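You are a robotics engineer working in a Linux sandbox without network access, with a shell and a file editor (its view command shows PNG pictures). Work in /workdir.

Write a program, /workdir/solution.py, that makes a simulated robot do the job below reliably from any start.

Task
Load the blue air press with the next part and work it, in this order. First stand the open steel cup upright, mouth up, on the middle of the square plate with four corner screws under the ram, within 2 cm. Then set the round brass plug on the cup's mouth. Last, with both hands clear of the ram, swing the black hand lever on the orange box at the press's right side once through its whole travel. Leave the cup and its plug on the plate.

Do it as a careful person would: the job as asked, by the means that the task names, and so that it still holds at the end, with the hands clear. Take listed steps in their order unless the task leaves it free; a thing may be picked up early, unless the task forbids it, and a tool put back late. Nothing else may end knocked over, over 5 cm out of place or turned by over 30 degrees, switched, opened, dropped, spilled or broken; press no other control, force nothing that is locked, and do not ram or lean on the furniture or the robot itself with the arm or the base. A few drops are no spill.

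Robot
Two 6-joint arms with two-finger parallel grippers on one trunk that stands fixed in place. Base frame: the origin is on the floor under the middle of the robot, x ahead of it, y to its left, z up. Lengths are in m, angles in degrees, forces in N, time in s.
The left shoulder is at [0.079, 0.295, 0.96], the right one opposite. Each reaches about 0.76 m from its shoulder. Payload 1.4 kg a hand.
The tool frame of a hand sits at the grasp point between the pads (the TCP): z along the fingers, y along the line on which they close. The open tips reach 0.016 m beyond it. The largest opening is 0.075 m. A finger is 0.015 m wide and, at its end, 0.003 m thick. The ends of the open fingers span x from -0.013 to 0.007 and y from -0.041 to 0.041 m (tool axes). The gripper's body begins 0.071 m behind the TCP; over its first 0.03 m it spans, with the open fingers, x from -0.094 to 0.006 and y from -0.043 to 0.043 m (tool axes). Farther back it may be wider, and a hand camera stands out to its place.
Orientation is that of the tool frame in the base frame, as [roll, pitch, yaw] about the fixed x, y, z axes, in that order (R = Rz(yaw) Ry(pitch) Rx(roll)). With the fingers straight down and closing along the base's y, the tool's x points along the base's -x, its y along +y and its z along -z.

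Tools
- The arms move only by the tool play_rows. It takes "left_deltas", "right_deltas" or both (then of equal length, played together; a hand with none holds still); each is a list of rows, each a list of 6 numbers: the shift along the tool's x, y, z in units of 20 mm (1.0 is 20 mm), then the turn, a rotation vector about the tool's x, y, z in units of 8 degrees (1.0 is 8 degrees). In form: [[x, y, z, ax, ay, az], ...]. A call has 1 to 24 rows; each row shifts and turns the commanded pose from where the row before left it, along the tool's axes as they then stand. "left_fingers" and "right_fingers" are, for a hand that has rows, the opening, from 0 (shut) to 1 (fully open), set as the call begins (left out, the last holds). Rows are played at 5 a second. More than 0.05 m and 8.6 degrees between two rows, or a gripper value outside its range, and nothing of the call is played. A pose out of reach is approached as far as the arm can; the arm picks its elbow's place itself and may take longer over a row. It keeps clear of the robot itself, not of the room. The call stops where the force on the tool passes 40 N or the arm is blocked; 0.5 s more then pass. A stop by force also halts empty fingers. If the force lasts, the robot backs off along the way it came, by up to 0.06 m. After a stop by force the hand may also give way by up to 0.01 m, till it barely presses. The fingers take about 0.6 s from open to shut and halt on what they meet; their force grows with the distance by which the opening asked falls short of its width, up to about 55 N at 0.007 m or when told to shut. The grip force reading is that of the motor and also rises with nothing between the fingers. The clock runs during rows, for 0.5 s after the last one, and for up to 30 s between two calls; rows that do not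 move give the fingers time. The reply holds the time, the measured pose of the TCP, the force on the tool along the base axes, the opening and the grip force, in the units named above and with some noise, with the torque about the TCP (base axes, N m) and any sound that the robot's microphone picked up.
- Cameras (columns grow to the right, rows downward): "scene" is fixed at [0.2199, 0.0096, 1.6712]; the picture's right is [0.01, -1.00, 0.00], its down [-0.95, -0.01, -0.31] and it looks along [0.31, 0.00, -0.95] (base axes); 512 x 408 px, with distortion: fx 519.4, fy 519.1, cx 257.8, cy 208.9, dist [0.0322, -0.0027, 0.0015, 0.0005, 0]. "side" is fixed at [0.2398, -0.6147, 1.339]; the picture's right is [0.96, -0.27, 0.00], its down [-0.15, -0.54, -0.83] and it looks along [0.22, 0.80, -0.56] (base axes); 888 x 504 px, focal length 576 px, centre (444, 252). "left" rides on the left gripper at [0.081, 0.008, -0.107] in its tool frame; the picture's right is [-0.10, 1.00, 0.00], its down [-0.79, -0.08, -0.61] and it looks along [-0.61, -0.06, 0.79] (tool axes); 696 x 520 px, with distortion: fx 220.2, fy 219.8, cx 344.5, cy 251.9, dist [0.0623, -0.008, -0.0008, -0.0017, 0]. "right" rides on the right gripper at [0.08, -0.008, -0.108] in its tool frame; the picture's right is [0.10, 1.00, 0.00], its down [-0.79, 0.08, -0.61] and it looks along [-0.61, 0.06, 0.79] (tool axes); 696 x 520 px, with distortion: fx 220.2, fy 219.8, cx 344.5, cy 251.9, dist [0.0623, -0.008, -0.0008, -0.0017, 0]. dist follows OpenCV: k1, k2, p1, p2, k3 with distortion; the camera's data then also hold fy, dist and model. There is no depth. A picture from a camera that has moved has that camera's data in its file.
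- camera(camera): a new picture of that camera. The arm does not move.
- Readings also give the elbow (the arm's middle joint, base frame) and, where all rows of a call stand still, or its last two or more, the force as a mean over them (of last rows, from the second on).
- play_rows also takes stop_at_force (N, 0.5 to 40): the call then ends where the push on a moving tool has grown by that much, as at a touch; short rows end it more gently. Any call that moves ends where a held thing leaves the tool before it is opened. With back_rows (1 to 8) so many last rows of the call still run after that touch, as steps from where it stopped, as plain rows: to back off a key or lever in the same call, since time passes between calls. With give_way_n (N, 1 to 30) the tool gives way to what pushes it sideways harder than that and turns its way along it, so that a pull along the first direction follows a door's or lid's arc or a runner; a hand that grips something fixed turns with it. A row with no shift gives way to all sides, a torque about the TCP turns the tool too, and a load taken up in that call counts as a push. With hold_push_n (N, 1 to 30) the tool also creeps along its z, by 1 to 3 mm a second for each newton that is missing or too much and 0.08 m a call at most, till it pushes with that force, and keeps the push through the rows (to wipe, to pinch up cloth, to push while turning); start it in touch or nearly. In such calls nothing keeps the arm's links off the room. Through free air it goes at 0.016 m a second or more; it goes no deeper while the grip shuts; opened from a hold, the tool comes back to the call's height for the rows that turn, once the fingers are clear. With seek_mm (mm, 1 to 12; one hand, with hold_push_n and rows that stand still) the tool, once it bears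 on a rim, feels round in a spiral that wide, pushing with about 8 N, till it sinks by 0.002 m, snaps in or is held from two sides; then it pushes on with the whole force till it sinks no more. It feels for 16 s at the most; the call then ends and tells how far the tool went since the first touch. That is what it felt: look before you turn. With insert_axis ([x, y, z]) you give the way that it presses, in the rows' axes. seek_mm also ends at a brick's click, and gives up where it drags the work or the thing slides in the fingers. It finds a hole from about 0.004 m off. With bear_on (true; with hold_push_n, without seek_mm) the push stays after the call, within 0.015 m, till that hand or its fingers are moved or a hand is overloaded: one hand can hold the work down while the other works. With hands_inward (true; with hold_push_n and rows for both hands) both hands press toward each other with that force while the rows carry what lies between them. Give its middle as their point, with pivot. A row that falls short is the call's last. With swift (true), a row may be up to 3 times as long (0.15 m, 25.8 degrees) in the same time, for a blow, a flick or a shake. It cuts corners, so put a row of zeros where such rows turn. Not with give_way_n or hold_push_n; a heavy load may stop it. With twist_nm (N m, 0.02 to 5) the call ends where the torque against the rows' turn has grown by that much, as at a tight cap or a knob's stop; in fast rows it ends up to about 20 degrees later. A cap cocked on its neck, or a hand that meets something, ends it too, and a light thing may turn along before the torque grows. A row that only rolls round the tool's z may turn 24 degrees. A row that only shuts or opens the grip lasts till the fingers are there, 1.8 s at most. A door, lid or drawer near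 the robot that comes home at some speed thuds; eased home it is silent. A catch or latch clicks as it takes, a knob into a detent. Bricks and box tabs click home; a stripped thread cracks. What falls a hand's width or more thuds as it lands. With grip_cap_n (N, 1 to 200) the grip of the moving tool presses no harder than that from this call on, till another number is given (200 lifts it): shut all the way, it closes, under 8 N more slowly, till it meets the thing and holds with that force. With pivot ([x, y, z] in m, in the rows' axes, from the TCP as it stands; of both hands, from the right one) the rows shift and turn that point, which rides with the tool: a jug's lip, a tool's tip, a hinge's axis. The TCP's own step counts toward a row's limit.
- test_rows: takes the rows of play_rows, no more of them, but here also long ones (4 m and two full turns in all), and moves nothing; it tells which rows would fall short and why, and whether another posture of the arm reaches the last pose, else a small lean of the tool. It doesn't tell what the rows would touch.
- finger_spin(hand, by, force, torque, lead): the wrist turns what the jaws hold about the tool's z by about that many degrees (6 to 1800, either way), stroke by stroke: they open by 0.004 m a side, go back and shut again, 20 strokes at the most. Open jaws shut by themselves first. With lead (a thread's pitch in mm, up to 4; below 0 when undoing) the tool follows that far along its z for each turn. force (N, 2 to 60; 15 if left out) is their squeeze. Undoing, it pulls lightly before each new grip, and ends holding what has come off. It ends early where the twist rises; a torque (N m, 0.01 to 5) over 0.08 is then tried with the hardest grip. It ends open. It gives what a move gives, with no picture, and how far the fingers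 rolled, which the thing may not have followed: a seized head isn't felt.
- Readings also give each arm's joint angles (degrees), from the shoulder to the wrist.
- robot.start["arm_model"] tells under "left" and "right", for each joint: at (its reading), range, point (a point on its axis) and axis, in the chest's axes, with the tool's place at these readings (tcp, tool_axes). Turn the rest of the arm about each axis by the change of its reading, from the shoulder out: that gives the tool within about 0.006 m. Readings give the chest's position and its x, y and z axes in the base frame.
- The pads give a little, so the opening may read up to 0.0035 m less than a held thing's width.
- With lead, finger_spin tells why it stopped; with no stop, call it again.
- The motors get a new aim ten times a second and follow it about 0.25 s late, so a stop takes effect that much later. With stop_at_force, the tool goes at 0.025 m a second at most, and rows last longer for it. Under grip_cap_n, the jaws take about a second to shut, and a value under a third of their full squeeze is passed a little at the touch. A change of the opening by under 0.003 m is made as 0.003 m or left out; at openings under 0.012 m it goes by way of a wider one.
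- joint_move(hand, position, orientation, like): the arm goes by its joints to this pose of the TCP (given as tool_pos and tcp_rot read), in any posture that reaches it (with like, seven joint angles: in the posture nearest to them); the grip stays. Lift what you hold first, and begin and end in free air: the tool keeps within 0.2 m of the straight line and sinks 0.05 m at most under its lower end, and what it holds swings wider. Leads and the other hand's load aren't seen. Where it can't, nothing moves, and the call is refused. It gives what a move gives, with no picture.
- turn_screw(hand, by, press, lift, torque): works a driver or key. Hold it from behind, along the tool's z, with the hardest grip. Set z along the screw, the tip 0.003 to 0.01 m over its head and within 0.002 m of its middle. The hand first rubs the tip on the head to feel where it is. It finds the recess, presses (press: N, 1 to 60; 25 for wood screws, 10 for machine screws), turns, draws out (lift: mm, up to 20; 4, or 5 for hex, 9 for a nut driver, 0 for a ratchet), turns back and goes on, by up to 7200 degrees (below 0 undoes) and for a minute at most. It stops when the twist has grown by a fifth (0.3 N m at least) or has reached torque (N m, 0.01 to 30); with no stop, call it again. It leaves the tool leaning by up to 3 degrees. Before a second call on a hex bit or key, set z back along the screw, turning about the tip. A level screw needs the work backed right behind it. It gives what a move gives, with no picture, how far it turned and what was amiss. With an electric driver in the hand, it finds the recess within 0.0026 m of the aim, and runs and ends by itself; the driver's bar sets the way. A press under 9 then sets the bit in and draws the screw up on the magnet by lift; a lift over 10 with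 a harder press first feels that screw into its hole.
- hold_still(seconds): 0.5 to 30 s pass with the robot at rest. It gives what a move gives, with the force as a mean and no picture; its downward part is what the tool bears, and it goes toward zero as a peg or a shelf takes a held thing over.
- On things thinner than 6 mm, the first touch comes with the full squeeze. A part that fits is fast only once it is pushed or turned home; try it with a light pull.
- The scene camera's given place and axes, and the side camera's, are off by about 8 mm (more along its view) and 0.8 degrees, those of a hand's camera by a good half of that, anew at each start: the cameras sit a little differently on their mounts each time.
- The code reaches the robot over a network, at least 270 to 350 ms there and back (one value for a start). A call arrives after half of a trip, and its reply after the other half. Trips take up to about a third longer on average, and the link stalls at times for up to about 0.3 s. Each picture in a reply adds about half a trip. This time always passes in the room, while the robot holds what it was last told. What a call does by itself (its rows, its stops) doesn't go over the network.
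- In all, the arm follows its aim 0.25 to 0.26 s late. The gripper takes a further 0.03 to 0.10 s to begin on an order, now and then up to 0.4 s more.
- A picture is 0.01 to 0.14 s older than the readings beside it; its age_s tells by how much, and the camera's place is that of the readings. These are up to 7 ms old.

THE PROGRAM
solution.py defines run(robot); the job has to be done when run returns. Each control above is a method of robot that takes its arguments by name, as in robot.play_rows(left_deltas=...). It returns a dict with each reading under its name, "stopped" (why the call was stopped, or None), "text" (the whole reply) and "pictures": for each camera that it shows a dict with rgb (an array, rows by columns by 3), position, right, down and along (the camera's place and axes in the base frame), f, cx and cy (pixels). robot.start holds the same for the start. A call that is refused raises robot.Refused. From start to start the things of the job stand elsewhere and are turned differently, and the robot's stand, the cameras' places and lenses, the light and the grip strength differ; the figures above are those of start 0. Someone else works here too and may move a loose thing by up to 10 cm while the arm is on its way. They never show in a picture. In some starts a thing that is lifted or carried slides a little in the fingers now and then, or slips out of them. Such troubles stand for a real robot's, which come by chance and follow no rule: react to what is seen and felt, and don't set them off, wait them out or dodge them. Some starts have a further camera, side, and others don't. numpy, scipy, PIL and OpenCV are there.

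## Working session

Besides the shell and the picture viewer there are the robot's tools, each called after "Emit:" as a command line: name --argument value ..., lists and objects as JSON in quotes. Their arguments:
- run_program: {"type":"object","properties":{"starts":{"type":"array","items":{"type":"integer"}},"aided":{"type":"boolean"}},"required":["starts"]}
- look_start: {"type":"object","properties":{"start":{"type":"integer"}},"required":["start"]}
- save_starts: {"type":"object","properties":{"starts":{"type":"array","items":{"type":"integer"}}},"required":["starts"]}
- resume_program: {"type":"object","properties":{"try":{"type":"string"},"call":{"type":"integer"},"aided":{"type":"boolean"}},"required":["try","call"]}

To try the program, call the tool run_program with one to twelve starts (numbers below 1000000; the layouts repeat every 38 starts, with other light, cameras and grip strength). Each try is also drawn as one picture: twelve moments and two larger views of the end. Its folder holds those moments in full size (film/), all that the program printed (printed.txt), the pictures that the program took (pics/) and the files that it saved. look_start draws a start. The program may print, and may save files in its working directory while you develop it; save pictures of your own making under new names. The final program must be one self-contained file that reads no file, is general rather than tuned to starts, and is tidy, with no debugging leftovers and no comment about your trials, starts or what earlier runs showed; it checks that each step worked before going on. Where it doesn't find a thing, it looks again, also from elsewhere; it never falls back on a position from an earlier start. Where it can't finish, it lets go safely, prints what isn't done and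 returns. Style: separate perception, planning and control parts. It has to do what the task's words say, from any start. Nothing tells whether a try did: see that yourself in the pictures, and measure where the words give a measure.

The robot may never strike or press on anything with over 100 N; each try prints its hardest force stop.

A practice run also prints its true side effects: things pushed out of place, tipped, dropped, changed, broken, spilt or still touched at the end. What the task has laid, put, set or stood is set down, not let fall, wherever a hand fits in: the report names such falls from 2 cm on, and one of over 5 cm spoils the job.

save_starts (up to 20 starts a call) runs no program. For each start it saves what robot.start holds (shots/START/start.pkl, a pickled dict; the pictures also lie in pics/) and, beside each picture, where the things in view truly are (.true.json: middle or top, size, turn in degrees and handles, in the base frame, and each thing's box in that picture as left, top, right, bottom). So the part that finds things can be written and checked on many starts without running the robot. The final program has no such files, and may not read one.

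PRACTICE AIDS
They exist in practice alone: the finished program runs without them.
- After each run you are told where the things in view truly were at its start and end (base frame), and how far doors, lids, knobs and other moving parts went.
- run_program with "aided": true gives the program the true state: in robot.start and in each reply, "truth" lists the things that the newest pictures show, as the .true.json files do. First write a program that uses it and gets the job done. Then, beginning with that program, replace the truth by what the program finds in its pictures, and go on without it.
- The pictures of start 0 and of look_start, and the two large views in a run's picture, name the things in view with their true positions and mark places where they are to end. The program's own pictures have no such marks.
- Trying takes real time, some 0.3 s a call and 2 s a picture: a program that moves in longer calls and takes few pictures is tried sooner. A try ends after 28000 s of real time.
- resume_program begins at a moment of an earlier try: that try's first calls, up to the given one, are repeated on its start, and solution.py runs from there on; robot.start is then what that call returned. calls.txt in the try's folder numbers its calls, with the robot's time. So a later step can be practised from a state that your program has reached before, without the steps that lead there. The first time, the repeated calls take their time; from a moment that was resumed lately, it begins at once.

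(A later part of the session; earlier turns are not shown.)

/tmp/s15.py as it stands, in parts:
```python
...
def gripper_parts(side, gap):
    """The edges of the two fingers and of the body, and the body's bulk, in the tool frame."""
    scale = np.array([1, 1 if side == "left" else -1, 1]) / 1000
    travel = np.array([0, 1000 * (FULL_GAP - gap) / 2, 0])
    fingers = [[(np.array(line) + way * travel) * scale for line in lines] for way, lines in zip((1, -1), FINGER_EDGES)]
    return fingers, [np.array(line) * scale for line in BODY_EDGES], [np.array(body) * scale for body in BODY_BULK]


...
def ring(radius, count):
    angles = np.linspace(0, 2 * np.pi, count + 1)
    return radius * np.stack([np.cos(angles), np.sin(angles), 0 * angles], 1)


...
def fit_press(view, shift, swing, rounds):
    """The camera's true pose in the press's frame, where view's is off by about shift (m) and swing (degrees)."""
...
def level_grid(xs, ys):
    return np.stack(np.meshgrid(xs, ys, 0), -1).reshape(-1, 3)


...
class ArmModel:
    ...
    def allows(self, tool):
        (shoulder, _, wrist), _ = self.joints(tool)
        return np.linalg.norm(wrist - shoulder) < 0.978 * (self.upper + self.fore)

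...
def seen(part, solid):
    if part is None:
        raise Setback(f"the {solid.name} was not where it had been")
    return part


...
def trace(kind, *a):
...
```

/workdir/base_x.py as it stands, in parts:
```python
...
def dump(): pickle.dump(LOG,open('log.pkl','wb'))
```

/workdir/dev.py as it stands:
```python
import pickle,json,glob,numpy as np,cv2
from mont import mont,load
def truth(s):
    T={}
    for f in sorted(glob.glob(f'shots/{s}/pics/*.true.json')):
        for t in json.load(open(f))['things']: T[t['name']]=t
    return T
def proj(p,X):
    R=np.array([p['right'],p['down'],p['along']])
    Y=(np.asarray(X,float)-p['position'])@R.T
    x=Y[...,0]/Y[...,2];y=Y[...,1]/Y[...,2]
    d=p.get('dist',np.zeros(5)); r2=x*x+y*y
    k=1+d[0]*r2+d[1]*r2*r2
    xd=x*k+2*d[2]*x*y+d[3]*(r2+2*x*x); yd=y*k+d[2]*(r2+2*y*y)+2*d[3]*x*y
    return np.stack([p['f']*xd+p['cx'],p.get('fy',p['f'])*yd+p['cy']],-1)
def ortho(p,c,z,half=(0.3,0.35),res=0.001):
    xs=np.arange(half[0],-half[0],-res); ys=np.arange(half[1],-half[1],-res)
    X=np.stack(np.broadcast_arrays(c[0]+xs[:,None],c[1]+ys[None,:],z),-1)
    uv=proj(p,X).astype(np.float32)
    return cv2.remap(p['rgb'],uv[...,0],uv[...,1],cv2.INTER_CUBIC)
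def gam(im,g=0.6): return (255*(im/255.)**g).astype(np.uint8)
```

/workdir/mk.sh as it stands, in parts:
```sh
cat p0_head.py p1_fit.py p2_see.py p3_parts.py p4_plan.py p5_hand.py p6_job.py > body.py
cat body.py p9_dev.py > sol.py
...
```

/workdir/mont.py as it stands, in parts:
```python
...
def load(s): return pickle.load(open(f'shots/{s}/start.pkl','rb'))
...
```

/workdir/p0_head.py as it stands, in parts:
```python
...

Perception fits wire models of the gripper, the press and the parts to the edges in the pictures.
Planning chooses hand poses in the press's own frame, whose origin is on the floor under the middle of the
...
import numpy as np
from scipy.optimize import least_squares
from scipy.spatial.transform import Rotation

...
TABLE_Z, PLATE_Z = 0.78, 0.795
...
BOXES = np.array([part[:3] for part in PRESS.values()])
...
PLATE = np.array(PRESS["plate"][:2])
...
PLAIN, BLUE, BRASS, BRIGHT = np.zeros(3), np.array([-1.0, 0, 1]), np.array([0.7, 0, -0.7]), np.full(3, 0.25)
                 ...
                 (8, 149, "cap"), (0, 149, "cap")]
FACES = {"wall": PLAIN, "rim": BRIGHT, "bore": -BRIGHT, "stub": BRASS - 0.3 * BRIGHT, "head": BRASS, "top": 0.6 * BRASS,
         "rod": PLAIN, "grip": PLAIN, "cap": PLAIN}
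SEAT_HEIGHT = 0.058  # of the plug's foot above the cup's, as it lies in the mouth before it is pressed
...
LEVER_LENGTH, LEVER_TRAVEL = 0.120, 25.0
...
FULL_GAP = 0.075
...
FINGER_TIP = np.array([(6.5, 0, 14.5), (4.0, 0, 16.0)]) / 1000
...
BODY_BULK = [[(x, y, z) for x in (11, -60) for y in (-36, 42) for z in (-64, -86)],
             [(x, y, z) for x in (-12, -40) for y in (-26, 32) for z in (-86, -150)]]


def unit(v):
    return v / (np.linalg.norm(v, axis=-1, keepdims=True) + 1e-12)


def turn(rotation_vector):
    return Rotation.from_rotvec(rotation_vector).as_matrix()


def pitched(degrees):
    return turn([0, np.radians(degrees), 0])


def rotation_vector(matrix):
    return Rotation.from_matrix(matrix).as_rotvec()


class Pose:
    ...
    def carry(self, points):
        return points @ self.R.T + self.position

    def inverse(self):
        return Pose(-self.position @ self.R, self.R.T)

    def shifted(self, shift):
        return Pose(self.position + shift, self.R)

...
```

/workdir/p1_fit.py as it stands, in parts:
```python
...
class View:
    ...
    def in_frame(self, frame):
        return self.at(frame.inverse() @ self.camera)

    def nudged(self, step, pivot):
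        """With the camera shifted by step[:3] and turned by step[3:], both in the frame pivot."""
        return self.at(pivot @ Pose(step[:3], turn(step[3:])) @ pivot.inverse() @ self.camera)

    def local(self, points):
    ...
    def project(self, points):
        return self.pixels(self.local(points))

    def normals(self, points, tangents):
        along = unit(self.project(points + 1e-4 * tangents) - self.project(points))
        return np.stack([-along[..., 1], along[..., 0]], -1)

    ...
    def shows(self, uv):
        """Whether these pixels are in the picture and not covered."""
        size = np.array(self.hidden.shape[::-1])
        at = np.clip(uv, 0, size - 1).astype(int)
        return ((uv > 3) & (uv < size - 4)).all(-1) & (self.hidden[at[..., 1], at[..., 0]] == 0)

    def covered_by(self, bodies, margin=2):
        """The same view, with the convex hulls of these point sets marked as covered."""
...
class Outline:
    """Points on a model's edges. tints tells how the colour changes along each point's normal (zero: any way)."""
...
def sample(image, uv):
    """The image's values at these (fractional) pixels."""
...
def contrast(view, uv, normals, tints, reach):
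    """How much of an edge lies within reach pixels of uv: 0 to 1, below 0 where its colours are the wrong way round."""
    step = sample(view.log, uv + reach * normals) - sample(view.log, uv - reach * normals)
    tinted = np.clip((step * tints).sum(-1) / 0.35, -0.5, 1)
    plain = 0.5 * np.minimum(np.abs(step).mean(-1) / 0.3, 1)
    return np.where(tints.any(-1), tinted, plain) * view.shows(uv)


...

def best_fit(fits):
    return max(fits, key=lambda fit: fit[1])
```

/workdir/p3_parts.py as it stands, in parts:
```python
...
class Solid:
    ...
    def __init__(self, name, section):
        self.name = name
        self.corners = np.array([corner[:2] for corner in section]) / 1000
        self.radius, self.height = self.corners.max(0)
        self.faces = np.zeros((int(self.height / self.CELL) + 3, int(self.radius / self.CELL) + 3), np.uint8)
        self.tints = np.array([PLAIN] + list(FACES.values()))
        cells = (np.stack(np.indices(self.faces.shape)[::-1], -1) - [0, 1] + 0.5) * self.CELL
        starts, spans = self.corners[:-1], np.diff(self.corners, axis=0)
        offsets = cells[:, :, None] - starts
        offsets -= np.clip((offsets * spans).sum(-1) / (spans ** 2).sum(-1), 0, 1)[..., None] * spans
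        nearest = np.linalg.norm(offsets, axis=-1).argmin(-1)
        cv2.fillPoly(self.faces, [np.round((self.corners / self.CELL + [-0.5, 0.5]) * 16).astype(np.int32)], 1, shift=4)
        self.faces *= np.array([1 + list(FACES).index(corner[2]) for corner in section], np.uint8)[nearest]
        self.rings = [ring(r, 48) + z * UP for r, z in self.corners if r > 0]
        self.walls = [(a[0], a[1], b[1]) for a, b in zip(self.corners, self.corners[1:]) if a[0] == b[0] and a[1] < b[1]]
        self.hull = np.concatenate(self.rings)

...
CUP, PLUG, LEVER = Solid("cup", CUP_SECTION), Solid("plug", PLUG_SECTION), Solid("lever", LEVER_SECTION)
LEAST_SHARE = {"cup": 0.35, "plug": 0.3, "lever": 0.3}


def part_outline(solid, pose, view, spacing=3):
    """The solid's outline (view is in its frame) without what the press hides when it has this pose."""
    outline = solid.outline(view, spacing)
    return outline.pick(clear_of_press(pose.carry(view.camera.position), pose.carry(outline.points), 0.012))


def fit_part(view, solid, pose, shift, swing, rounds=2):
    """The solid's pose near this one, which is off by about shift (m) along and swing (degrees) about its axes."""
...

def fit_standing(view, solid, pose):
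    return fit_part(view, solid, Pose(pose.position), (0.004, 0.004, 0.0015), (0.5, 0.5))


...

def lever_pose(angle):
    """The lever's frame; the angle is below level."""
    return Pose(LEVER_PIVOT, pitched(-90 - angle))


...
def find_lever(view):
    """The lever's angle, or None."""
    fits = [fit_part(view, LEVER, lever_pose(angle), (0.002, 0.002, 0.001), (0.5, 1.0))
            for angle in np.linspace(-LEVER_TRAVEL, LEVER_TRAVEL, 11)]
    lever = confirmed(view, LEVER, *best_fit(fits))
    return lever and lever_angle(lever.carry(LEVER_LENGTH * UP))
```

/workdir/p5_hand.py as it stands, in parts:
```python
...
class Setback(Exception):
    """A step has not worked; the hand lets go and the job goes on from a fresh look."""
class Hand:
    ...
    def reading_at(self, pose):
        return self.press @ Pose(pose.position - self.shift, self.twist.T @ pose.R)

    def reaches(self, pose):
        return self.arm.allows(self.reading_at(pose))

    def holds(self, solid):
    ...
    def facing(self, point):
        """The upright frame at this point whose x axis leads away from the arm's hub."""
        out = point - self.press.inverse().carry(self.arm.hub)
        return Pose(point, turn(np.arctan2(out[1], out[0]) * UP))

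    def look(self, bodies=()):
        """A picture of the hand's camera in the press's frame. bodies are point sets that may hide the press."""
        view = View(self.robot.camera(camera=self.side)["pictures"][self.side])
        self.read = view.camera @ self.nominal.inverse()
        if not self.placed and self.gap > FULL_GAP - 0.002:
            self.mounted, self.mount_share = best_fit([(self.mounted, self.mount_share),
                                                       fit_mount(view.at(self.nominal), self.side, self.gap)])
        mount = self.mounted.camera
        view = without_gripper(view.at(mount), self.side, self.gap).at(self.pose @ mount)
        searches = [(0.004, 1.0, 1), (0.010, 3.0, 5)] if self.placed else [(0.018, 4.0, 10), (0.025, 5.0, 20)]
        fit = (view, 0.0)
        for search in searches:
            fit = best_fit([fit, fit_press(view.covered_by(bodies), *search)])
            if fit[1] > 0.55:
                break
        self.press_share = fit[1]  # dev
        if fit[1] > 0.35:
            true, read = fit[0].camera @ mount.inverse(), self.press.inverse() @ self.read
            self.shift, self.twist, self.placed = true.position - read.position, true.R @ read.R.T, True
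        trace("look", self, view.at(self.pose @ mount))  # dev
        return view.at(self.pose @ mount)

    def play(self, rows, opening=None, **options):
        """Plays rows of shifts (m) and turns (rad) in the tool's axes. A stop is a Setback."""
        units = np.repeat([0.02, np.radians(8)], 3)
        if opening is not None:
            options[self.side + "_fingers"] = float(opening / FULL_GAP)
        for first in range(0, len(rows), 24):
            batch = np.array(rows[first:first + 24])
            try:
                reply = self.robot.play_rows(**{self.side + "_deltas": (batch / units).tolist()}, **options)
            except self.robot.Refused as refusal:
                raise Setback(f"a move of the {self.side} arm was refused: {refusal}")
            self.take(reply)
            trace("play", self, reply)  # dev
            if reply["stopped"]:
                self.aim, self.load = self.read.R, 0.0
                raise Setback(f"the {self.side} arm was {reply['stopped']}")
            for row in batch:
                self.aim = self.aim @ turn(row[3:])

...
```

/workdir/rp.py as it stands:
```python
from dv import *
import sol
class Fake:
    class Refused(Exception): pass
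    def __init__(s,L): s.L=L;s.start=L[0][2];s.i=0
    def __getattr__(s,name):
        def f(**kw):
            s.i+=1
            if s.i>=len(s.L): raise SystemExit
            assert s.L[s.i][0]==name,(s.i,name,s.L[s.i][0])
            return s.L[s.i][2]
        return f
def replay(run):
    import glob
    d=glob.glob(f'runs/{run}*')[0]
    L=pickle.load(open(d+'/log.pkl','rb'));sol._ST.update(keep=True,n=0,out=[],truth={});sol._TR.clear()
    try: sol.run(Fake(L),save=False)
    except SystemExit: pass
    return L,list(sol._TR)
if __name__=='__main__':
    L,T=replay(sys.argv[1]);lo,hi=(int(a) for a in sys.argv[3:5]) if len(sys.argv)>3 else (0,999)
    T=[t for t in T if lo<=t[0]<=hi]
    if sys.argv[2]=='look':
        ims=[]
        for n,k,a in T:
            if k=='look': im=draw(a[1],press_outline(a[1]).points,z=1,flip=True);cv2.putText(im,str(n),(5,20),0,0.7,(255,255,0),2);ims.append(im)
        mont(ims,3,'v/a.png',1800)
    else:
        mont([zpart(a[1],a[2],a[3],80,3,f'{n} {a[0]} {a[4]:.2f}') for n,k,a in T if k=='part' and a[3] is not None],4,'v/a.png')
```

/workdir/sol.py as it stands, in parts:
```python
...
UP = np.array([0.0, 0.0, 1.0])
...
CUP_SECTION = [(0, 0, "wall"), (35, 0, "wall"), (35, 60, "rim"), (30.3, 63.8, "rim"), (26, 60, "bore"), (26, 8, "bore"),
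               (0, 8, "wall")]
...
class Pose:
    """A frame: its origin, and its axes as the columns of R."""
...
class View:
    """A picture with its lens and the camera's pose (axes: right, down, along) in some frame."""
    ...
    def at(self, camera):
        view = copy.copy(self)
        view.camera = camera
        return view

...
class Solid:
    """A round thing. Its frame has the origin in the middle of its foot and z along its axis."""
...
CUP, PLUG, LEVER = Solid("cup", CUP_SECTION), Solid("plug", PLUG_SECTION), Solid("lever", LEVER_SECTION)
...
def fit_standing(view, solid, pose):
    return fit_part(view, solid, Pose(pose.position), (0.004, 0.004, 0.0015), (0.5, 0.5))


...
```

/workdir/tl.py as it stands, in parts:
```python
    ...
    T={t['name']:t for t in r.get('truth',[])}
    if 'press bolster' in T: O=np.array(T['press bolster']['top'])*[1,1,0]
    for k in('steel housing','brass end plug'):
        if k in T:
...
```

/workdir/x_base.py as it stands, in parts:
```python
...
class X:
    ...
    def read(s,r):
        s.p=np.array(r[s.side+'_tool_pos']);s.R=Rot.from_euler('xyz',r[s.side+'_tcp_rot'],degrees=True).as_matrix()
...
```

View /workdir/v/a.png

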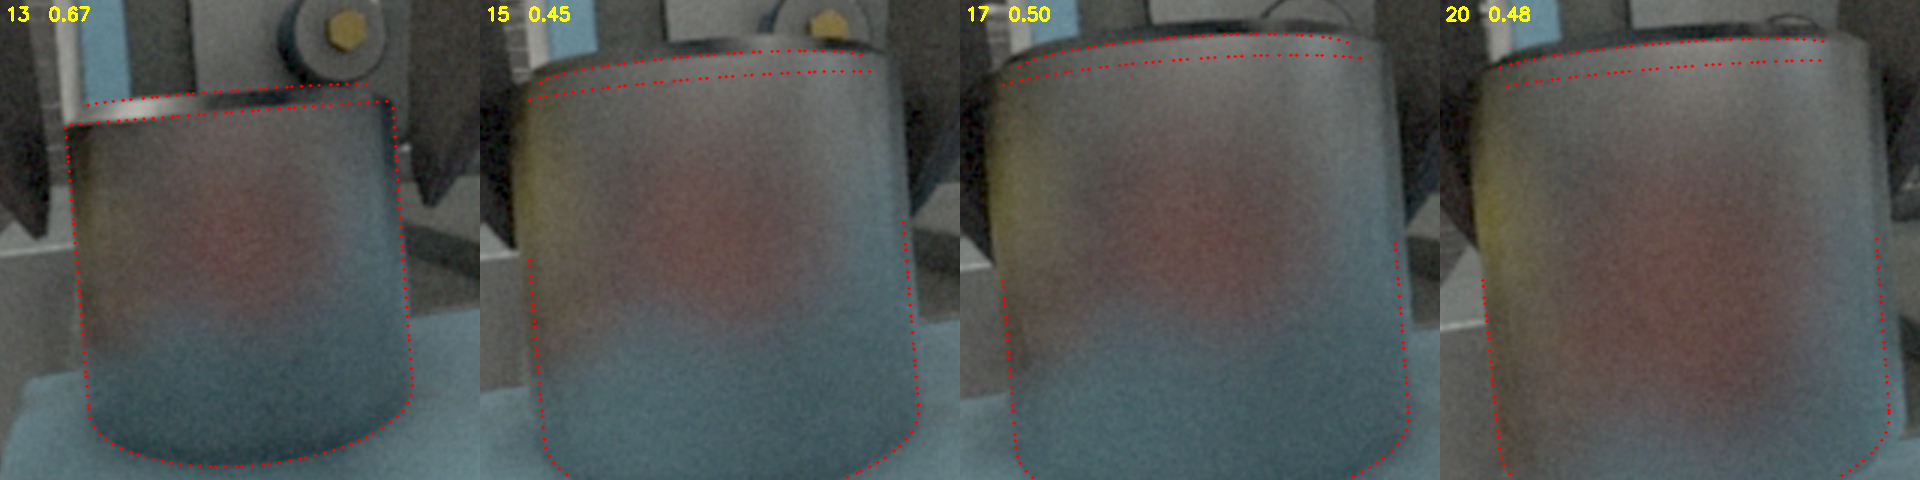

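```bash
cd /workdir && sed -i "s/d=glob.glob(f'runs\/{run}\*')\[0\]/d=f'runs\/{run}'/" rp.py && cat > mkset.py <<'E'
from rp import *
S=[]
for run in sys.argv[1:]:
    L,T=replay(run)
    tr={};O=None;TT=[]
    for name,kw,r in L:
        if 'truth' in r:
            tr={**tr,**{t['name']:t for t in r['truth']}}
        TT.append(tr)
    O=np.array(tr['press bolster']['top'])*[1,1,0]
    for n,k,a in T:
        if k=='part' and a[3] is not None and a[2].name!='lever':
            v=a[1]
            if abs(np.linalg.det(v.camera.R)-1)>1e-4: continue
            t=TT[n][{'cup':'steel housing','plug':'brass end plug'}[a[2].name]]
            S.append(dict(run=run,n=n,pic=L[n][2]['pictures']['left'],cam=(v.camera.position,v.camera.R),hidden=v.hidden,solid=a[2].name,pose=(a[3].position,a[3].R),share=a[4],centre=np.array(t['centre'])-O,tilt=t['tilt']))
pickle.dump(S,open(f'/tmp/set_{sys.argv[1]}.pkl','wb'));print(len(S))
E
(python3 mkset.py 015_start1 015_start2 015_start3 > /tmp/a1.txt 2>&1 &  python3 mkset.py 015_start7 015_start15 015_start21 > /tmp/a2.txt 2>&1; wait); tail -1 /tmp/a1.txt /tmp/a2.txt 2>/dev/null || tail -n1 /tmp/a1.txt /tmp/a2.txt
```

```text
==> /tmp/a1.txt <==
76

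==> /tmp/a2.txt <==
88
```

```bash
cd /workdir && cat > t9.py <<'E'
from dv import *
import sol
np.set_printoptions(precision=1,suppress=True,linewidth=200)
def loadset(*names):
    S=[]
    for n in names: S+=pickle.load(open(f'/tmp/set_{n}.pkl','rb'))
    for e in S:
        v=View(e['pic']).at(Pose(*e['cam']));v.hidden=e['hidden'];e['view']=v
    return S
if __name__=='__main__':
  S=[e for e in loadset('015_start1','015_start7') if e['solid']=='cup' and e['share']>0.3]
  C2=Solid('cup',[(r,z,'cap' if f=='rim' else f) for r,z,f in CUP_SECTION])
  rng=np.random.default_rng(0)
  for e in S:
    v=e['view'];true=e['centre']-0.030*UP
    eye=v.camera.position-true
    if np.linalg.norm(eye)>0.2: continue
    out=[]
    p0=Pose(true+rng.normal(size=3)*[0.002,0.001,0.001])
    for so in (CUP,C2):
        p,s=fit_standing(v,so,p0);out.append(f"{(p.position-true)*1000} {s:.2f}")
    print(e['run'],e['n'],'eye',np.round(np.hypot(*eye[:2])*1000),np.round(eye[2]*1000),*out,sep='  ')
E
python3 t9.py
```

```text
015_start1  13  eye  153.0  77.0  [-0.8 -0.1  2. ] 0.78  [-0.9 -0.2  2. ] 0.87
015_start1  18  eye  134.0  62.0  [0.5 0.3 1.2] 0.50  [0.  0.2 1.1] 0.78
015_start1  20  eye  127.0  64.0  [ 6.1  1.2 -3.2] 0.47  [0.3 0.6 0.9] 0.72
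015_start1  23  eye  126.0  69.0  [ 9.1  2.4 -3.9] 0.46  [-0.8  0.6  3. ] 0.73
015_start2  11  eye  151.0  101.0  [ 1.1 -0.5  0.6] 0.62  [ 1.  -0.4  0.5] 0.72
015_start2  13  eye  125.0  91.0  [ 1.2 -0.1  0.6] 0.65  [ 1.1 -0.2  0.5] 0.76
015_start2  16  eye  123.0  92.0  [ 1.9 -0.1 -0. ] 0.58  [ 1.8 -0.1 -0.1] 0.67
015_start3  11  eye  150.0  95.0  [0.8 0.2 1. ] 0.67  [0.6 0.3 1.1] 0.79
015_start3  14  eye  123.0  80.0  [1.2 0.  0.6] 0.64  [1.  0.2 0.6] 0.75
015_start3  17  eye  121.0  83.0  [1.1 0.6 0.3] 0.54  [1.  0.6 0.3] 0.65
015_start7  12  eye  148.0  100.0  [1.1 0.5 1.1] 0.60  [0.9 0.7 1.3] 0.70
015_start7  16  eye  125.0  87.0  [1.3 0.4 0.4] 0.65  [1.2 0.4 0.4] 0.75
015_start7  19  eye  124.0  90.0  [-0.4  1.5  1.1] 0.49  [0.1 1.2 0.9] 0.60
015_start7  46  eye  129.0  148.0  [ 0.   0.5 -1.1] 0.64  [-0.1  0.6 -0.7] 0.70
015_start15  9  eye  168.0  90.0  [-0.3 -0.1  1.8] 0.80  [-0.3 -0.1  1.8] 0.83
015_start15  13  eye  147.0  61.0  [-0.8  0.   2.4] 0.68  [-1.  -0.1  2.3] 0.80
015_start15  15  eye  125.0  51.0  [ 4.   0.4 -0.4] 0.48  [-0.7  0.1  1.6] 0.70
015_start15  17  eye  119.0  47.0  [ 3.2 -0.1 -0.1] 0.50  [-0.7 -0.1  1.6] 0.69
015_start15  20  eye  118.0  51.0  [3.7 0.9 0.7] 0.47  [-0.9  0.5  2.7] 0.62
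015_start21  11  eye  152.0  100.0  [ 0.9 -0.1  0.9] 0.59  [ 0.7 -0.   0.8] 0.72
015_start21  13  eye  128.0  88.0  [ 1.2 -0.1  0.8] 0.57  [ 1.1 -0.2  0.6] 0.71
015_start21  16  eye  126.0  90.0  [ 0.7 -0.4  0.7] 0.59  [ 0.4 -0.3  0.8] 0.72
015_start21  36  eye  129.0  151.0  [ 0.5  0.1 -1.4] 0.59  [ 0.5  0.1 -1.3] 0.67
015_start21  38  eye  131.0  141.0  [ 0.5  0.3 -1.6] 0.69  [ 0.4  0.3 -1.1] 0.75
015_start21  62  eye  126.0  154.0  [-0.2  0.4 -1.3] 0.62  [-0.4  0.5 -0.8] 0.66
```

```bash
cd /workdir && mkdir -p old/v15 && cp p?_*.py old/v15/ && python3 - <<'E'
import re
def sub(f,a,b,cnt=1):
    s=open(f).read(); assert a in s,(f,a); open(f,'w').write(s.replace(a,b,cnt))
sub('p0_head.py','from scipy.optimize import least_squares\n','')
sub('p0_head.py','"rim": BRIGHT,','"rim": PLAIN,')
sub('p1_fit.py','''        return self.at(pivot @ Pose(step[:3], turn(step[3:])) @ pivot.inverse() @ self.camera)
''','''        camera = pivot @ Pose(step[:3], turn(step[3:])) @ pivot.inverse() @ self.camera
        return self.at(Pose(camera.position, turn(rotation_vector(camera.R))))
''')
s=open('p3_parts.py').read()
a=s.index('def fit_standing');b=s.index('def lever_pose')
s=s[:a]+'''def fit_resting(view, solid, pose):
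    if pose.lean() < UPRIGHT:
        return fit_part(view, solid, Pose(pose.position), (0.004, 0.004, 0.0015), (0.5, 0.5))
    return fit_part(view, solid, pose, (0.003, 0.003, 0.002), (4, 4))


def plate_distance(points):
    return np.linalg.norm(points[..., :2] - np.clip(points[..., :2], PLATE[:, 0], PLATE[:, 1]), axis=-1)


def resting_poses(solid):
    """How the solid can rest on the press's ledge, table and plate: poses, each with the shifts that it may have."""
    steps = np.arange(-0.024, 0.025, 0.003)
    shifts = level_grid(steps, steps)
    for centre in level_grid(np.arange(-0.15, 0.16, 0.05), np.arange(-0.175, 0.23, 0.05)):
        distances = plate_distance(centre + shifts)
        yield Pose(centre + TABLE_Z * UP), shifts[distances > solid.foot - 0.004]
        yield Pose(centre + PLATE_Z * UP), shifts[distances < 0.002]
    for quarter, edge in enumerate((PLATE[0, 1], PLATE[1, 1], -PLATE[0, 0], -PLATE[1, 0])):
        side = Pose(TABLE_Z * UP, turn(quarter * np.pi / 2 * UP))
        for lean in (14, 20, 26, 33):
            run = (PLATE_Z - TABLE_Z) / np.tan(np.radians(lean))
            for along in np.arange(-0.1, 0.11, 0.05) if run < 2 * solid.foot else ():
                leaning = side @ Pose((edge + run, along, 0), pitched(lean)) @ Pose((-solid.foot, 0, 0))
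                yield leaning, level_grid((-0.003, 0, 0.003), steps) @ side.R.T


def search_table(view, solid, near):
    """The best fit of the solid at rest, close to the pose near if there is one."""
    found = []
    for pose, shifts in resting_poses(solid):
        if near:
            shifts = shifts[np.linalg.norm(pose.position + shifts - near.position, axis=1) < 0.015]
        if len(shifts):
            own = view.in_frame(pose)
            outline = part_outline(solid, pose, own, 4)
            uv = own.project(outline.points + (shifts @ pose.R)[:, None])
            scores = contrast(own, uv, own.normals(outline.points, outline.tangents), outline.tints, 1.5).sum(1)
            found.append((pose.shifted(shifts[scores.argmax()]), scores.max() / (len(outline.points) + 10)))
    starts = [pose for pose, _ in sorted(found, key=lambda entry: -entry[1])]
    return best_fit(fit_resting(view, solid, pose) for pose in ([near] + starts[:1] if near else starts[:4]))


def is_brass(view, plug):
    """Whether the plug's top shows as brass, with the plate's grey as the measure of the light's colour."""
    def hues(points):
        uv = view.project(points)
        return sample(view.log, uv)[view.shows(uv)] @ BRASS

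    top = hues(plug.carry(np.concatenate([ring(part * PLUG.radius, 16) for part in (0.3, 0.6, 0.8)]) + PLUG.height * UP))
    plate = hues(level_grid(np.linspace(*PLATE[0], 12), np.linspace(*PLATE[1], 12)) + PLATE_Z * UP)
    trace("hue", np.round(np.percentile(top, [10, 40, 90]) - np.median(plate), 2).tolist() if len(top) else None)  # dev
    return len(top) > 10 and len(plate) > 10 and np.percentile(top, 40) > np.median(plate) + 0.14


def confirmed(view, solid, fit):
    """The fit if the picture bears it out, else NO_FIT."""
    trace("part", "", view, solid, *fit)  # dev
    return fit if fit[1] > LEAST_SHARE[solid.name] and (solid is not PLUG or is_brass(view, fit[0])) else NO_FIT


def find_resting(view, solid, near=None):
    """The solid's pose at rest, close to the pose near or, without one, anywhere. None if it is not seen."""
    return confirmed(view, solid, search_table(view, solid, near))[0]


def fit_plug_on(view, cup):
    """The fit of the plug lying on this cup's mouth, level or cocked."""
    starts = [Pose(cup.position + SEAT_HEIGHT * UP, turn(np.radians(lean))) for lean in
              ((0, 0, 0), (10, 0, 0), (-10, 0, 0), (0, 10, 0), (0, -10, 0))]
    return confirmed(view, PLUG, best_fit(fit_part(view, PLUG, start, (0.003, 0.003, 0.003), (4, 4), 1) for start in starts))


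def find_plug(view, cup):
    """The plug's pose, on this cup or anywhere else. None if it is not seen."""
    beside = view.covered_by([cup.carry(CUP.hull)])
    return best_fit([fit_plug_on(view, cup), confirmed(beside, PLUG, search_table(beside, PLUG, None))])[0]


def find_held(view, solid, pose):
    """The pose of the solid between the fingers, where it may have slid and swung. None if it is not seen."""
    pose, share = fit_part(view, solid, pose, (0.003, 0.0007, 0.005), (1.0, 4.0), 3)
    trace("part", "held", view, solid, pose, share)  # dev
    return pose if share > LEAST_SHARE[solid.name] else None


'''+s[b:]
s=s.replace('lever = confirmed(view, LEVER, *best_fit(fits))','lever, _ = confirmed(view, LEVER, best_fit(fits))')
s=s.replace('''        self.radius, self.height = self.corners.max(0)
''','''        self.radius, self.height = self.corners.max(0)
        self.foot = self.corners[self.corners[:, 1] < 0.003, 0].max() - 0.001
''')
s=s.replace('''LEAST_SHARE = {"cup": 0.35, "plug": 0.3, "lever": 0.3}
''','''LEAST_SHARE = {"cup": 0.35, "plug": 0.3, "lever": 0.3}
UPRIGHT = 6  # a resting thing that seems to lean by less than this stands upright
''')
open('p3_parts.py','w').write(s)
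sub('p1_fit.py','''def best_fit(fits):
    return max(fits, key=lambda fit: fit[1])''','''NO_FIT = (None, 0.0)


def best_fit(fits):
    """Of fits, each a result and the share of its outline that lies on edges, the one with the greatest share."""
    return max(fits, key=lambda fit: fit[1])''')
E
cat > p4_plan.py <<'E'


# ---------------------------------------------------------------------------------------------------------------
# Planning
# ---------------------------------------------------------------------------------------------------------------
GOAL = np.array([0.0, 0.0, PLATE_Z])
WEIGHT = {"cup": 9.3, "plug": 4.5}
CLEARANCE = 0.025
CARRY_HEIGHT = PLATE_Z + CLEARANCE
EASY_STRETCH, FULL_STRETCH = 0.972, 0.992

# Places of the left hand from which it looks over the press. The first is also where it waits, clear of the ram.
VANTAGES = [(-0.23, 0.18, 1.03), (-0.17, 0.0, 1.03), (-0.10, 0.26, 1.02)]
# Places where the plug can be put aside.
SPARE_PLACES = [(0.0, 0.175, TABLE_Z), (-0.125, 0.17, TABLE_Z), (-0.128, 0.03, TABLE_Z)]
# Stages on the way to a grip: how far back and up from it.
STAGES = {"cup": [(0.07, 0.09), (0.045, 0.04), (0.025, 0.012), (0, 0)], "plug": [(0.03, 0.085), (0.008, 0.032), (0, 0)],
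          "lever": [(0.06, 0.15), (0.02, 0.07)]}
# Ways to hold a part, the firmest first: how far the TCP is short of its axis and the finger tips are above its foot.
HOLDS = {"cup": [(0, 0.028), (0, 0.036), (0.003, 0.043), (0.008, 0.043)],
         "plug": [(0.003, 0.006), (0.0035, 0.009), (0.004, 0.0125), (0.004, 0.0163)]}


def pointing(tilt):
    """The tool's axes with the fingers leaning forward from straight down by tilt."""
    return pitched(180 - tilt)


def tip_depth(tilt):
    """How far the fingers reach below the TCP."""
    return float(np.max(-Pose(R=pointing(tilt)).carry(FINGER_TIP)[:, 2]))


def level_distance(a, b):
    return np.linalg.norm((a - b)[..., :2], axis=-1)


def at_height(point, z):
    return np.array([point[0], point[1], z])


def backed_off(pose, back, up):
    """The tool's pose drawn back level from where the fingers point, and raised."""
    return pose.shifted(up * UP - back * unit(np.cross(pose.R[:, 1], UP)))


class ArmModel:
    """What an arm can reach and how it gives under a load, from the robot's model of it (base frame)."""

    STIFFNESS = (80.0, 80.0, 10.5)  # shoulder, elbow and wrist, N m per radian

    def __init__(self, start, side):
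        model = start["arm_model"][side]
        chest = Pose(start["chest position"], np.array(start["chest axes"]).T)
        self.hub, shoulder, _, elbow, wrist = chest.carry(np.array(model["point"][:5]))
        self.hub[2] = shoulder[2]
        self.offset, self.upper, self.fore = np.linalg.norm([shoulder - self.hub, elbow - shoulder, wrist - elbow], axis=1)
        self.wrist = (chest @ Pose(model["tcp"], np.array(model["tool_axes"]).T)).inverse().carry(wrist)

    def stretch(self, tool):
        """The distance from the shoulder to the wrist, as a share of the greatest."""
        wrist = tool.carry(self.wrist)
        return np.hypot(level_distance(wrist, self.hub) - self.offset, wrist[2] - self.hub[2]) / (self.upper + self.fore)

    def joints(self, tool):
        """Where the shoulder, the elbow and the wrist are, and the axis about which all three lift the hand."""
        wrist = tool.carry(self.wrist)
        out = unit((wrist - self.hub) * [1, 1, 0])
        shoulder, axis = self.hub + self.offset * out, np.cross(out, UP)
        span = np.linalg.norm(wrist - shoulder)
        rise = np.arccos(min(1.0, (self.upper ** 2 + span ** 2 - self.fore ** 2) / (2 * self.upper * span)))
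        return (shoulder, shoulder + self.upper * turn(rise * axis) @ unit(wrist - shoulder), wrist), axis

    def command_for(self, tool, load):
        """The pose to command so that the tool rests at this one with load (N) hanging from it."""
        joints, axis = self.joints(tool)
        command = tool
        for joint, stiffness in reversed(list(zip(joints, self.STIFFNESS))):
            torque = load * np.cross(tool.position - joint, UP) @ axis
            command = Pose(joint, turn(torque / stiffness * axis)) @ Pose(-joint) @ command
        return command


def hand_points(gap):
    """Points on the fingers, open and at this gap, on the gripper's body and on its camera, in the tool frame."""
    lines = [line for opening in (FULL_GAP, gap) for finger in gripper_parts("left", opening)[0] for line in finger]
    lines += [np.array([(x, -y, z), (x, y, z)]) / 1000 for x, y, z in HAND_BARS]
    return Outline.along(lines, 0.003).points


def touches(points, hulls, margin):
    """Whether any point is in the press or in one of the round things with these hulls, or within margin beside them."""
    low, high = BOXES[..., 0] - [margin, margin, 0], BOXES[..., 1] + [margin, margin, 0.001]
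    if ((points[:, None] > low) & (points[:, None] < high)).all(2).any():
        return True
    for hull in hulls:
        middle = hull.mean(0)
        beside = level_distance(points, middle) < level_distance(hull, middle).max() + margin
        if (beside & (points[:, 2] < hull[:, 2].max() - 0.001)).any():
            return True
    return False


class Grip:
    """A way to take a round part: the level direction in which the fingers point, and the tool's pose on the part."""

    def __init__(self, heading, tool):
        self.heading, self.tool = heading, tool

    def at(self, part):
        axis = part.R[:, 2] if part.lean() > UPRIGHT else UP
        left = unit(np.cross(axis, self.heading))
        return Pose(part.position, np.stack([np.cross(left, axis), left, axis], 1)) @ self.tool


def plan_grip(hand, solid, part, place, hulls):
    """The firmest and easiest grip that can take the part, stand it upright at place and touch nothing else, or None."""
    choices = []
    for rank, (short, tips) in enumerate(HOLDS[solid.name]):
        for tilt in range(25, 70, 2):
            tool = Pose((-short, 0, tips + tip_depth(tilt)), pointing(tilt))
            placing = hand.facing(place) @ tool
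            stretch_there = hand.stretch(placing.shifted(CLEARANCE * UP))
            for swing in (0, -15, 15, -30, 30, -45, 45) if stretch_there < FULL_STRETCH else ():
                grip = Grip(turn(np.radians(swing) * UP) @ hand.facing(part.position).R[:, 0], tool)
                stretch = max(stretch_there, hand.stretch(grip.at(part)))
                cost = 1.5 * rank + abs(tilt - 35) / 12 + (swing / 20) ** 2 + 100 * max(0, stretch - EASY_STRETCH)
                if stretch < FULL_STRETCH:
                    choices.append((cost, grip, placing))
    points = hand_points(2 * solid.radius)
    for _, grip, placing in sorted(choices, key=lambda choice: choice[0]):
        poses = [backed_off(grip.at(part), *stage) for stage in STAGES[solid.name][::-1]] + [placing]
        if not any(touches(pose.carry(points), hulls, 0.003) for pose in poses):
            return grip
    return None


def lever_grip(angle):
    return Pose(lever_pose(angle).carry(LEVER_LENGTH * UP), pointing(30))


def carrying(hand, held, place):
    """The tool's pose that has the held thing's foot at place, as upright as the arm's reach allows."""
    poses = [hand.facing(place) @ Pose(R=pitched(-lean)) @ held.inverse() for lean in range(16)]
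    return next((pose for pose in poses if hand.stretch(pose) < FULL_STRETCH), poses[-1])


def route(solid, start, end, hulls):
    """Places for the solid's foot from start to above end: low over the press, and higher from where a thing is near."""
    line, height, places = np.linspace(start, end, 25), max(CARRY_HEIGHT, start[2]), []
    for hull in hulls:
        near = level_distance(line[:, None], hull).min(1) < solid.radius + CLEARANCE
        above = hull[:, 2].max() + 0.8 * CLEARANCE
        if near.any() and above > height:
            places += [at_height(line[near.argmax()], z) for z in (height, above)]
            height = above
    return places + [at_height(end, height)]


def spare_place(cup):
    places = np.array(SPARE_PLACES)
    return places[np.minimum(level_distance(places, cup.position), 0.12).argmax()]


def is_centred(cup):
    return level_distance(cup.position, GOAL) < 0.014 and cup.lean() < UPRIGHT


def is_on(plug, cup):
    return level_distance(plug.position, cup.position) < CUP.radius and plug.position[2] > cup.position[2] + CUP.height / 2


def is_seated(plug, cup, lean):
    return plug.lean() < lean and level_distance(plug.position, cup.position) < 0.007
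E
python3 - <<'E'
def sub(f,a,b,cnt=1):
    s=open(f).read(); assert a in s,(f,a); open(f,'w').write(s.replace(a,b,cnt))
sub('/workdir/p0_head.py','''             [(x, y, z) for x in (-12, -40) for y in (-26, 32) for z in (-86, -150)]]
''','''             [(x, y, z) for x in (-12, -40) for y in (-26, 32) for z in (-86, -150)]]
# Bars across the hand that bound its body, its camera and the camera's bracket: x, half the length and z, in mm.
HAND_BARS = [(12, 60, -66), (-40, 60, -66), (-95, 45, -70), (-95, 45, -130), (35, 25, -100), (62, 32, -112), (80, 32, -100),
             (101, 32, -90), (116, 32, -110)]
''')
sub('/workdir/p5_hand.py','''    def reaches(self, pose):
        return self.arm.allows(self.reading_at(pose))
''','''    def stretch(self, pose):
        return self.arm.stretch(self.reading_at(pose))
''')
sub('/workdir/p5_hand.py','''        searches = [(0.004, 1.0, 1), (0.010, 3.0, 5)] if self.placed else [(0.018, 4.0, 10), (0.025, 5.0, 20)]
        fit = (view, 0.0)
        for search in searches:
            fit = best_fit([fit, fit_press(view.covered_by(bodies), *search)])
            if fit[1] > 0.55:
                break
''','''        narrow, wide = [(0.004, 1.0, 1), (0.010, 3.0, 5)] if self.placed else [(0.018, 4.0, 10), (0.025, 5.0, 20)]
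        fit = fit_press(view.covered_by(bodies), *narrow)
        if fit[1] < 0.55:
            farther = fit_press(view.covered_by(bodies), *wide)
            fit = farther if farther[1] > fit[1] + 0.07 else fit
''')
sub('/workdir/p5_hand.py','''            if reply["stopped"]:
                self.aim, self.load = self.read.R, 0.0
                raise Setback(f"the {self.side} arm was {reply['stopped']}")
''','''            if reply["stopped"]:
                self.aim, self.load = self.read.R, 0.0
                raise Setback(f"the {self.side} arm was {reply['stopped'].split(';')[0]}")
''')
E
```

```text
(no output)
```

```bash
cd /workdir && python3 - <<'E'
import pickle,glob,re
for d in sorted(glob.glob('runs/01[2-5]*')):
    L=pickle.load(open(d+'/log.pkl','rb'));k=0
    for n,(name,kw,r) in enumerate(L):
        m=re.search(r'hand out of reach[^\n]*',r.get('text','')) if name!='start' else None
        if m and 'stretched' not in m.group(0):
            print(d,n,len(kw.get('left_deltas',[])),kw.get('left_fingers'),m.group(0)[50:],r['left_tcp_rot'],L[n-1][2].get('left_tcp_rot'))
        elif m: k+=1
    print(d,'stretched',k)
E
```

```text
Traceback (most recent call last):
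  File "<stdin>", line 3, in <module>
FileNotFoundError: [Errno 2] No such file or directory: 'runs/012_start0/log.pkl'
```

```bash
cd /workdir && python3 - <<'E'
import pickle,glob,re
for d in sorted(glob.glob('runs/01[3-5]*/log.pkl')):
    L=pickle.load(open(d,'rb'));k=0
    for n,(name,kw,r) in enumerate(L):
        m=re.search(r'hand out of reach[^\n]*',r.get('text','')) if name!='start' else None
        if m and 'stretched' not in m.group(0):
            print(d,n,len(kw.get('left_deltas',[])),kw.get('left_fingers'),m.group(0)[50:],r['left_tcp_rot'],L[n-1][2].get('left_tcp_rot'))
        elif m: k+=1
    print(d,'stretched',k)
E
```

```text
runs/013_start0/log.pkl stretched 0
runs/014_start0/log.pkl stretched 0
runs/015_start1/log.pkl 25 5 1.0 n: row 1 (row 1: the arm can't take that pose from this posture; short by 0.0 m and 3.0 degrees) [-179.5, 39.4, 161.6] [-179.3, 39.5, 161.7]
runs/015_start1/log.pkl 73 20 None n: row 16 (row 16: the arm can't take that pose from this posture; short by 0.014 m and 1.0 degrees) [176.8, 42.1, 161.6] None
runs/015_start1/log.pkl 74 8 None n: row 2 (row 2: the arm can't take that pose from this posture; short by 0.022 m and 1.0 degrees) [177.0, 45.7, 161.3] [176.8, 42.1, 161.6]
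runs/015_start1/log.pkl 75 9 None n: row 1 (row 1: the arm can't take that pose from this posture; short by 0.005 m and 0.0 degrees) [177.0, 44.5, 161.2] [177.0, 45.7, 161.3]
runs/015_start1/log.pkl 76 8 None n: row 1 (row 1: the arm can't take that pose from this posture; short by 0.006 m and 0.0 degrees) [177.0, 45.4, 161.2] [177.0, 44.5, 161.2]
runs/015_start1/log.pkl 77 8 None n: row 1 (row 1: the arm can't take that pose from this posture; short by 0.006 m and 0.0 degrees) [176.9, 44.1, 160.9] [177.0, 45.4, 161.2]
runs/015_start1/log.pkl 79 14 None n: row 2 (row 2: the arm can't take that pose from this posture; short by 0.011 m and 1.0 degrees) [176.9, 43.2, 160.9] None
runs/015_start1/log.pkl 80 10 None n: row 1 (row 1: the arm can't take that pose from this posture; short by 0.004 m and 0.0 degrees) [177.0, 43.0, 161.0] [176.9, 43.2, 160.9]
runs/015_start1/log.pkl 81 10 None n: row 1 (row 1: the arm can't take that pose from this posture; short by 0.005 m and 0.0 degrees) [177.0, 43.0, 160.9] [177.0, 43.0, 161.0]
runs/015_start1/log.pkl 82 10 None n: row 1 (row 1: the arm can't take that pose from this posture; short by 0.004 m and 0.0 degrees) [177.0, 44.2, 160.9] [177.0, 43.0, 160.9]
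runs/015_start1/log.pkl 83 10 None n: row 1 (row 1: the arm can't take that pose from this posture; short by 0.004 m and 0.0 degrees) [177.0, 45.2, 160.6] [177.0, 44.2, 160.9]
runs/015_start1/log.pkl 85 15 None n: row 2 (row 2: the arm can't take that pose from this posture; short by 0.012 m and 0.0 degrees) [177.0, 43.7, 160.3] None
runs/015_start1/log.pkl 86 11 None n: row 1 (row 1: the arm can't take that pose from this posture; short by 0.004 m and 0.0 degrees) [177.0, 42.8, 160.3] [177.0, 43.7, 160.3]
runs/015_start1/log.pkl 87 11 None n: row 1 (row 1: the arm can't take that pose from this posture; short by 0.004 m and 0.0 degrees) [177.0, 43.2, 160.3] [177.0, 42.8, 160.3]
runs/015_start1/log.pkl 88 11 None n: row 1 (row 1: the arm can't take that pose from this posture; short by 0.004 m and 0.0 degrees) [177.1, 45.1, 160.1] [177.0, 43.2, 160.3]
runs/015_start1/log.pkl 89 11 None n: row 2 (row 2: the arm can't take that pose from this posture; short by 0.011 m and 1.0 degrees) [177.0, 45.8, 160.1] [177.1, 45.1, 160.1]
runs/015_start1/log.pkl 91 16 None n: row 2 (row 2: the arm can't take that pose from this posture; short by 0.01 m and 0.0 degrees) [176.9, 45.1, 159.8] None
runs/015_start1/log.pkl 92 12 None n: row 2 (row 2: the arm can't take that pose from this posture; short by 0.015 m and 1.0 degrees) [177.5, 45.1, 159.9] [176.9, 45.1, 159.8]
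runs/015_start1/log.pkl 93 12 None n: row 2 (row 2: the arm can't take that pose from this posture; short by 0.014 m and 1.0 degrees) [177.5, 44.7, 159.9] [177.5, 45.1, 159.9]
runs/015_start1/log.pkl 94 12 None n: row 2 (row 2: the arm can't take that pose from this posture; short by 0.012 m and 0.0 degrees) [177.3, 45.2, 159.5] [177.5, 44.7, 159.9]
runs/015_start1/log.pkl 95 13 None n: row 2 (row 2: the arm can't take that pose from this posture; short by 0.011 m and 0.0 degrees) [177.3, 44.8, 159.6] [177.3, 45.2, 159.5]
runs/015_start1/log.pkl 97 17 None n: row 3 (row 3: the arm can't take that pose from this posture; short by 0.008 m and 0.0 degrees) [177.8, 42.2, 159.3] None
runs/015_start1/log.pkl 98 14 None n: row 3 (row 3: the arm can't take that pose from this posture; short by 0.017 m and 0.0 degrees) [177.8, 44.0, 158.9] [177.8, 42.2, 159.3]
runs/015_start1/log.pkl 99 14 None n: row 3 (row 3: the arm can't take that pose from this posture; short by 0.019 m and 1.0 degrees) [178.2, 43.6, 158.9] [177.8, 44.0, 158.9]
runs/015_start1/log.pkl 100 15 None n: row 3 (row 3: the arm can't take that pose from this posture; short by 0.008 m and 0.0 degrees) [177.7, 44.3, 158.0] [178.2, 43.6, 158.9]
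runs/015_start1/log.pkl 101 16 None n: row 4 (row 4: the arm can't take that pose from this posture; short by 0.021 m and 1.0 degrees) [177.6, 45.0, 157.0] [177.7, 44.3, 158.0]
runs/015_start1/log.pkl 103 21 None n: row 5 (row 5: the arm can't take that pose from this posture; short by 0.01 m and 0.0 degrees) [-177.5, 34.0, 158.6] None
runs/015_start1/log.pkl 147 15 1.0 n: row 9 (row 9: the arm would meet the robot's body; short by 0.016 m and 2.0 degrees) [-158.6, 17.8, -178.8] None
runs/015_start1/log.pkl 149 24 1.0 n: row 2 (row 2: the arm would meet the robot's body; short by 0.005 m and 0.0 degrees) [-158.6, 17.8, -178.9] None
runs/015_start1/log.pkl 153 13 None n: row 1 (row 1: the arm would meet the robot's body; short by 0.005 m and 0.0 degrees) [-158.6, 17.9, -178.9] [-158.6, 17.8, -178.9]
runs/015_start1/log.pkl 154 23 1.0 n: row 2 (row 2: the arm would meet the robot's body; short by 0.006 m and 0.0 degrees) [-158.5, 17.9, -178.9] [-158.6, 17.9, -178.9]
runs/015_start1/log.pkl 156 22 1.0 n: row 2 (row 2: the arm would meet the robot's body; short by 0.007 m and 1.0 degrees) [-158.5, 17.9, -178.9] None
runs/015_start1/log.pkl 158 24 1.0 n: row 9 (row 9: the arm would meet the robot's body; short by 0.013 m and 1.0 degrees) [-161.1, 16.1, -170.1] None
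runs/015_start1/log.pkl 162 13 None n: row 1 (row 1: the arm would meet the robot's body; short by 0.005 m and 0.0 degrees) [-161.1, 16.1, -170.1] [-161.1, 16.1, -170.1]
runs/015_start1/log.pkl 163 22 1.0 n: row 2 (row 2: the arm would meet the robot's body; short by 0.007 m and 1.0 degrees) [-161.1, 16.1, -170.1] [-161.1, 16.1, -170.1]
runs/015_start1/log.pkl 165 23 1.0 n: row 2 (row 2: the arm would meet the robot's body; short by 0.007 m and 1.0 degrees) [-161.1, 16.1, -170.1] None
runs/015_start1/log.pkl 170 22 1.0 n: row 10 (row 10: the arm would meet the robot's body; short by 0.004 m and 0.0 degrees) [-169.9, 32.8, -171.6] [-161.6, 28.4, -162.2]
runs/015_start1/log.pkl 172 24 1.0 n: row 8 (row 8: the arm would meet the robot's body; short by 0.004 m and 0.0 degrees) [-169.9, 33.1, -171.7] None
runs/015_start1/log.pkl 173 24 1.0 n: row 1 (row 1: the arm would meet the robot's body; short by 0.011 m and 0.0 degrees) [-169.9, 33.1, -171.7] [-169.9, 33.1, -171.7]
runs/015_start1/log.pkl 174 24 1.0 n: row 1 (row 1: the arm would meet the robot's body; short by 0.019 m and 0.0 degrees) [-169.9, 33.1, -171.7] [-169.9, 33.1, -171.7]
runs/015_start1/log.pkl 175 24 1.0 n: row 1 (row 1: the arm would meet the robot's body; short by 0.026 m and 0.0 degrees) [-169.9, 33.1, -171.7] [-169.9, 33.1, -171.7]
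runs/015_start1/log.pkl 176 24 1.0 n: row 1 (row 1: the arm would meet the robot's body; short by 0.031 m and 0.0 degrees) [-169.9, 33.1, -171.7] [-169.9, 33.1, -171.7]
runs/015_start1/log.pkl 177 24 1.0 n: row 1 (row 1: the arm would meet the robot's body; short by 0.029 m and 0.0 degrees) [-169.9, 33.1, -171.7] [-169.9, 33.1, -171.7]
runs/015_start1/log.pkl 178 24 1.0 n: row 1 (row 1: the arm would meet the robot's body; short by 0.024 m and 0.0 degrees) [-169.9, 33.1, -171.7] [-169.9, 33.1, -171.7]
runs/015_start1/log.pkl 179 24 1.0 n: row 1 (row 1: the arm would meet the robot's body; short by 0.018 m and 0.0 degrees) [-169.9, 33.1, -171.7] [-169.9, 33.1, -171.7]
runs/015_start1/log.pkl 180 21 1.0 n: row 1 (row 1: the arm would meet the robot's body; short by 0.008 m and 0.0 degrees) [-169.9, 33.2, -171.7] [-169.9, 33.1, -171.7]
runs/015_start1/log.pkl 182 24 1.0 n: row 8 (row 8: the arm would meet the robot's body; short by 0.003 m and 0.0 degrees) [-169.9, 33.2, -171.7] None
runs/015_start1/log.pkl 183 24 1.0 n: row 1 (row 1: the arm would meet the robot's body; short by 0.012 m and 0.0 degrees) [-170.0, 33.2, -171.7] [-169.9, 33.2, -171.7]
runs/015_start1/log.pkl 184 24 1.0 n: row 1 (row 1: the arm would meet the robot's body; short by 0.02 m and 0.0 degrees) [-170.0, 33.2, -171.7] [-170.0, 33.2, -171.7]
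runs/015_start1/log.pkl 185 24 1.0 n: row 1 (row 1: the arm would meet the robot's body; short by 0.028 m and 0.0 degrees) [-170.0, 33.2, -171.7] [-170.0, 33.2, -171.7]
runs/015_start1/log.pkl 186 24 1.0 n: row 1 (row 1: the arm would meet the robot's body; short by 0.029 m and 0.0 degrees) [-170.0, 33.2, -171.7] [-170.0, 33.2, -171.7]
runs/015_start1/log.pkl 187 24 1.0 n: row 1 (row 1: the arm would meet the robot's body; short by 0.028 m and 0.0 degrees) [-170.0, 33.2, -171.7] [-170.0, 33.2, -171.7]
runs/015_start1/log.pkl 188 24 1.0 n: row 1 (row 1: the arm would meet the robot's body; short by 0.024 m and 0.0 degrees) [-170.0, 33.2, -171.7] [-170.0, 33.2, -171.7]
runs/015_start1/log.pkl 189 24 1.0 n: row 1 (row 1: the arm would meet the robot's body; short by 0.018 m and 0.0 degrees) [-170.0, 33.2, -171.7] [-170.0, 33.2, -171.7]
runs/015_start1/log.pkl 190 16 1.0 n: row 1 (row 1: the arm would meet the robot's body; short by 0.006 m and 0.0 degrees) [-170.0, 33.2, -171.7] [-170.0, 33.2, -171.7]
runs/015_start1/log.pkl 193 13 None n: row 2 (row 2: the arm would meet the robot's body; short by 0.011 m and 0.0 degrees) [-170.1, 33.1, -171.8] [-170.0, 33.2, -171.7]
runs/015_start1/log.pkl stretched 55
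runs/015_start15/log.pkl stretched 0
runs/015_start2/log.pkl stretched 30
runs/015_start21/log.pkl stretched 0
runs/015_start3/log.pkl stretched 0
runs/015_start7/log.pkl stretched 0
```

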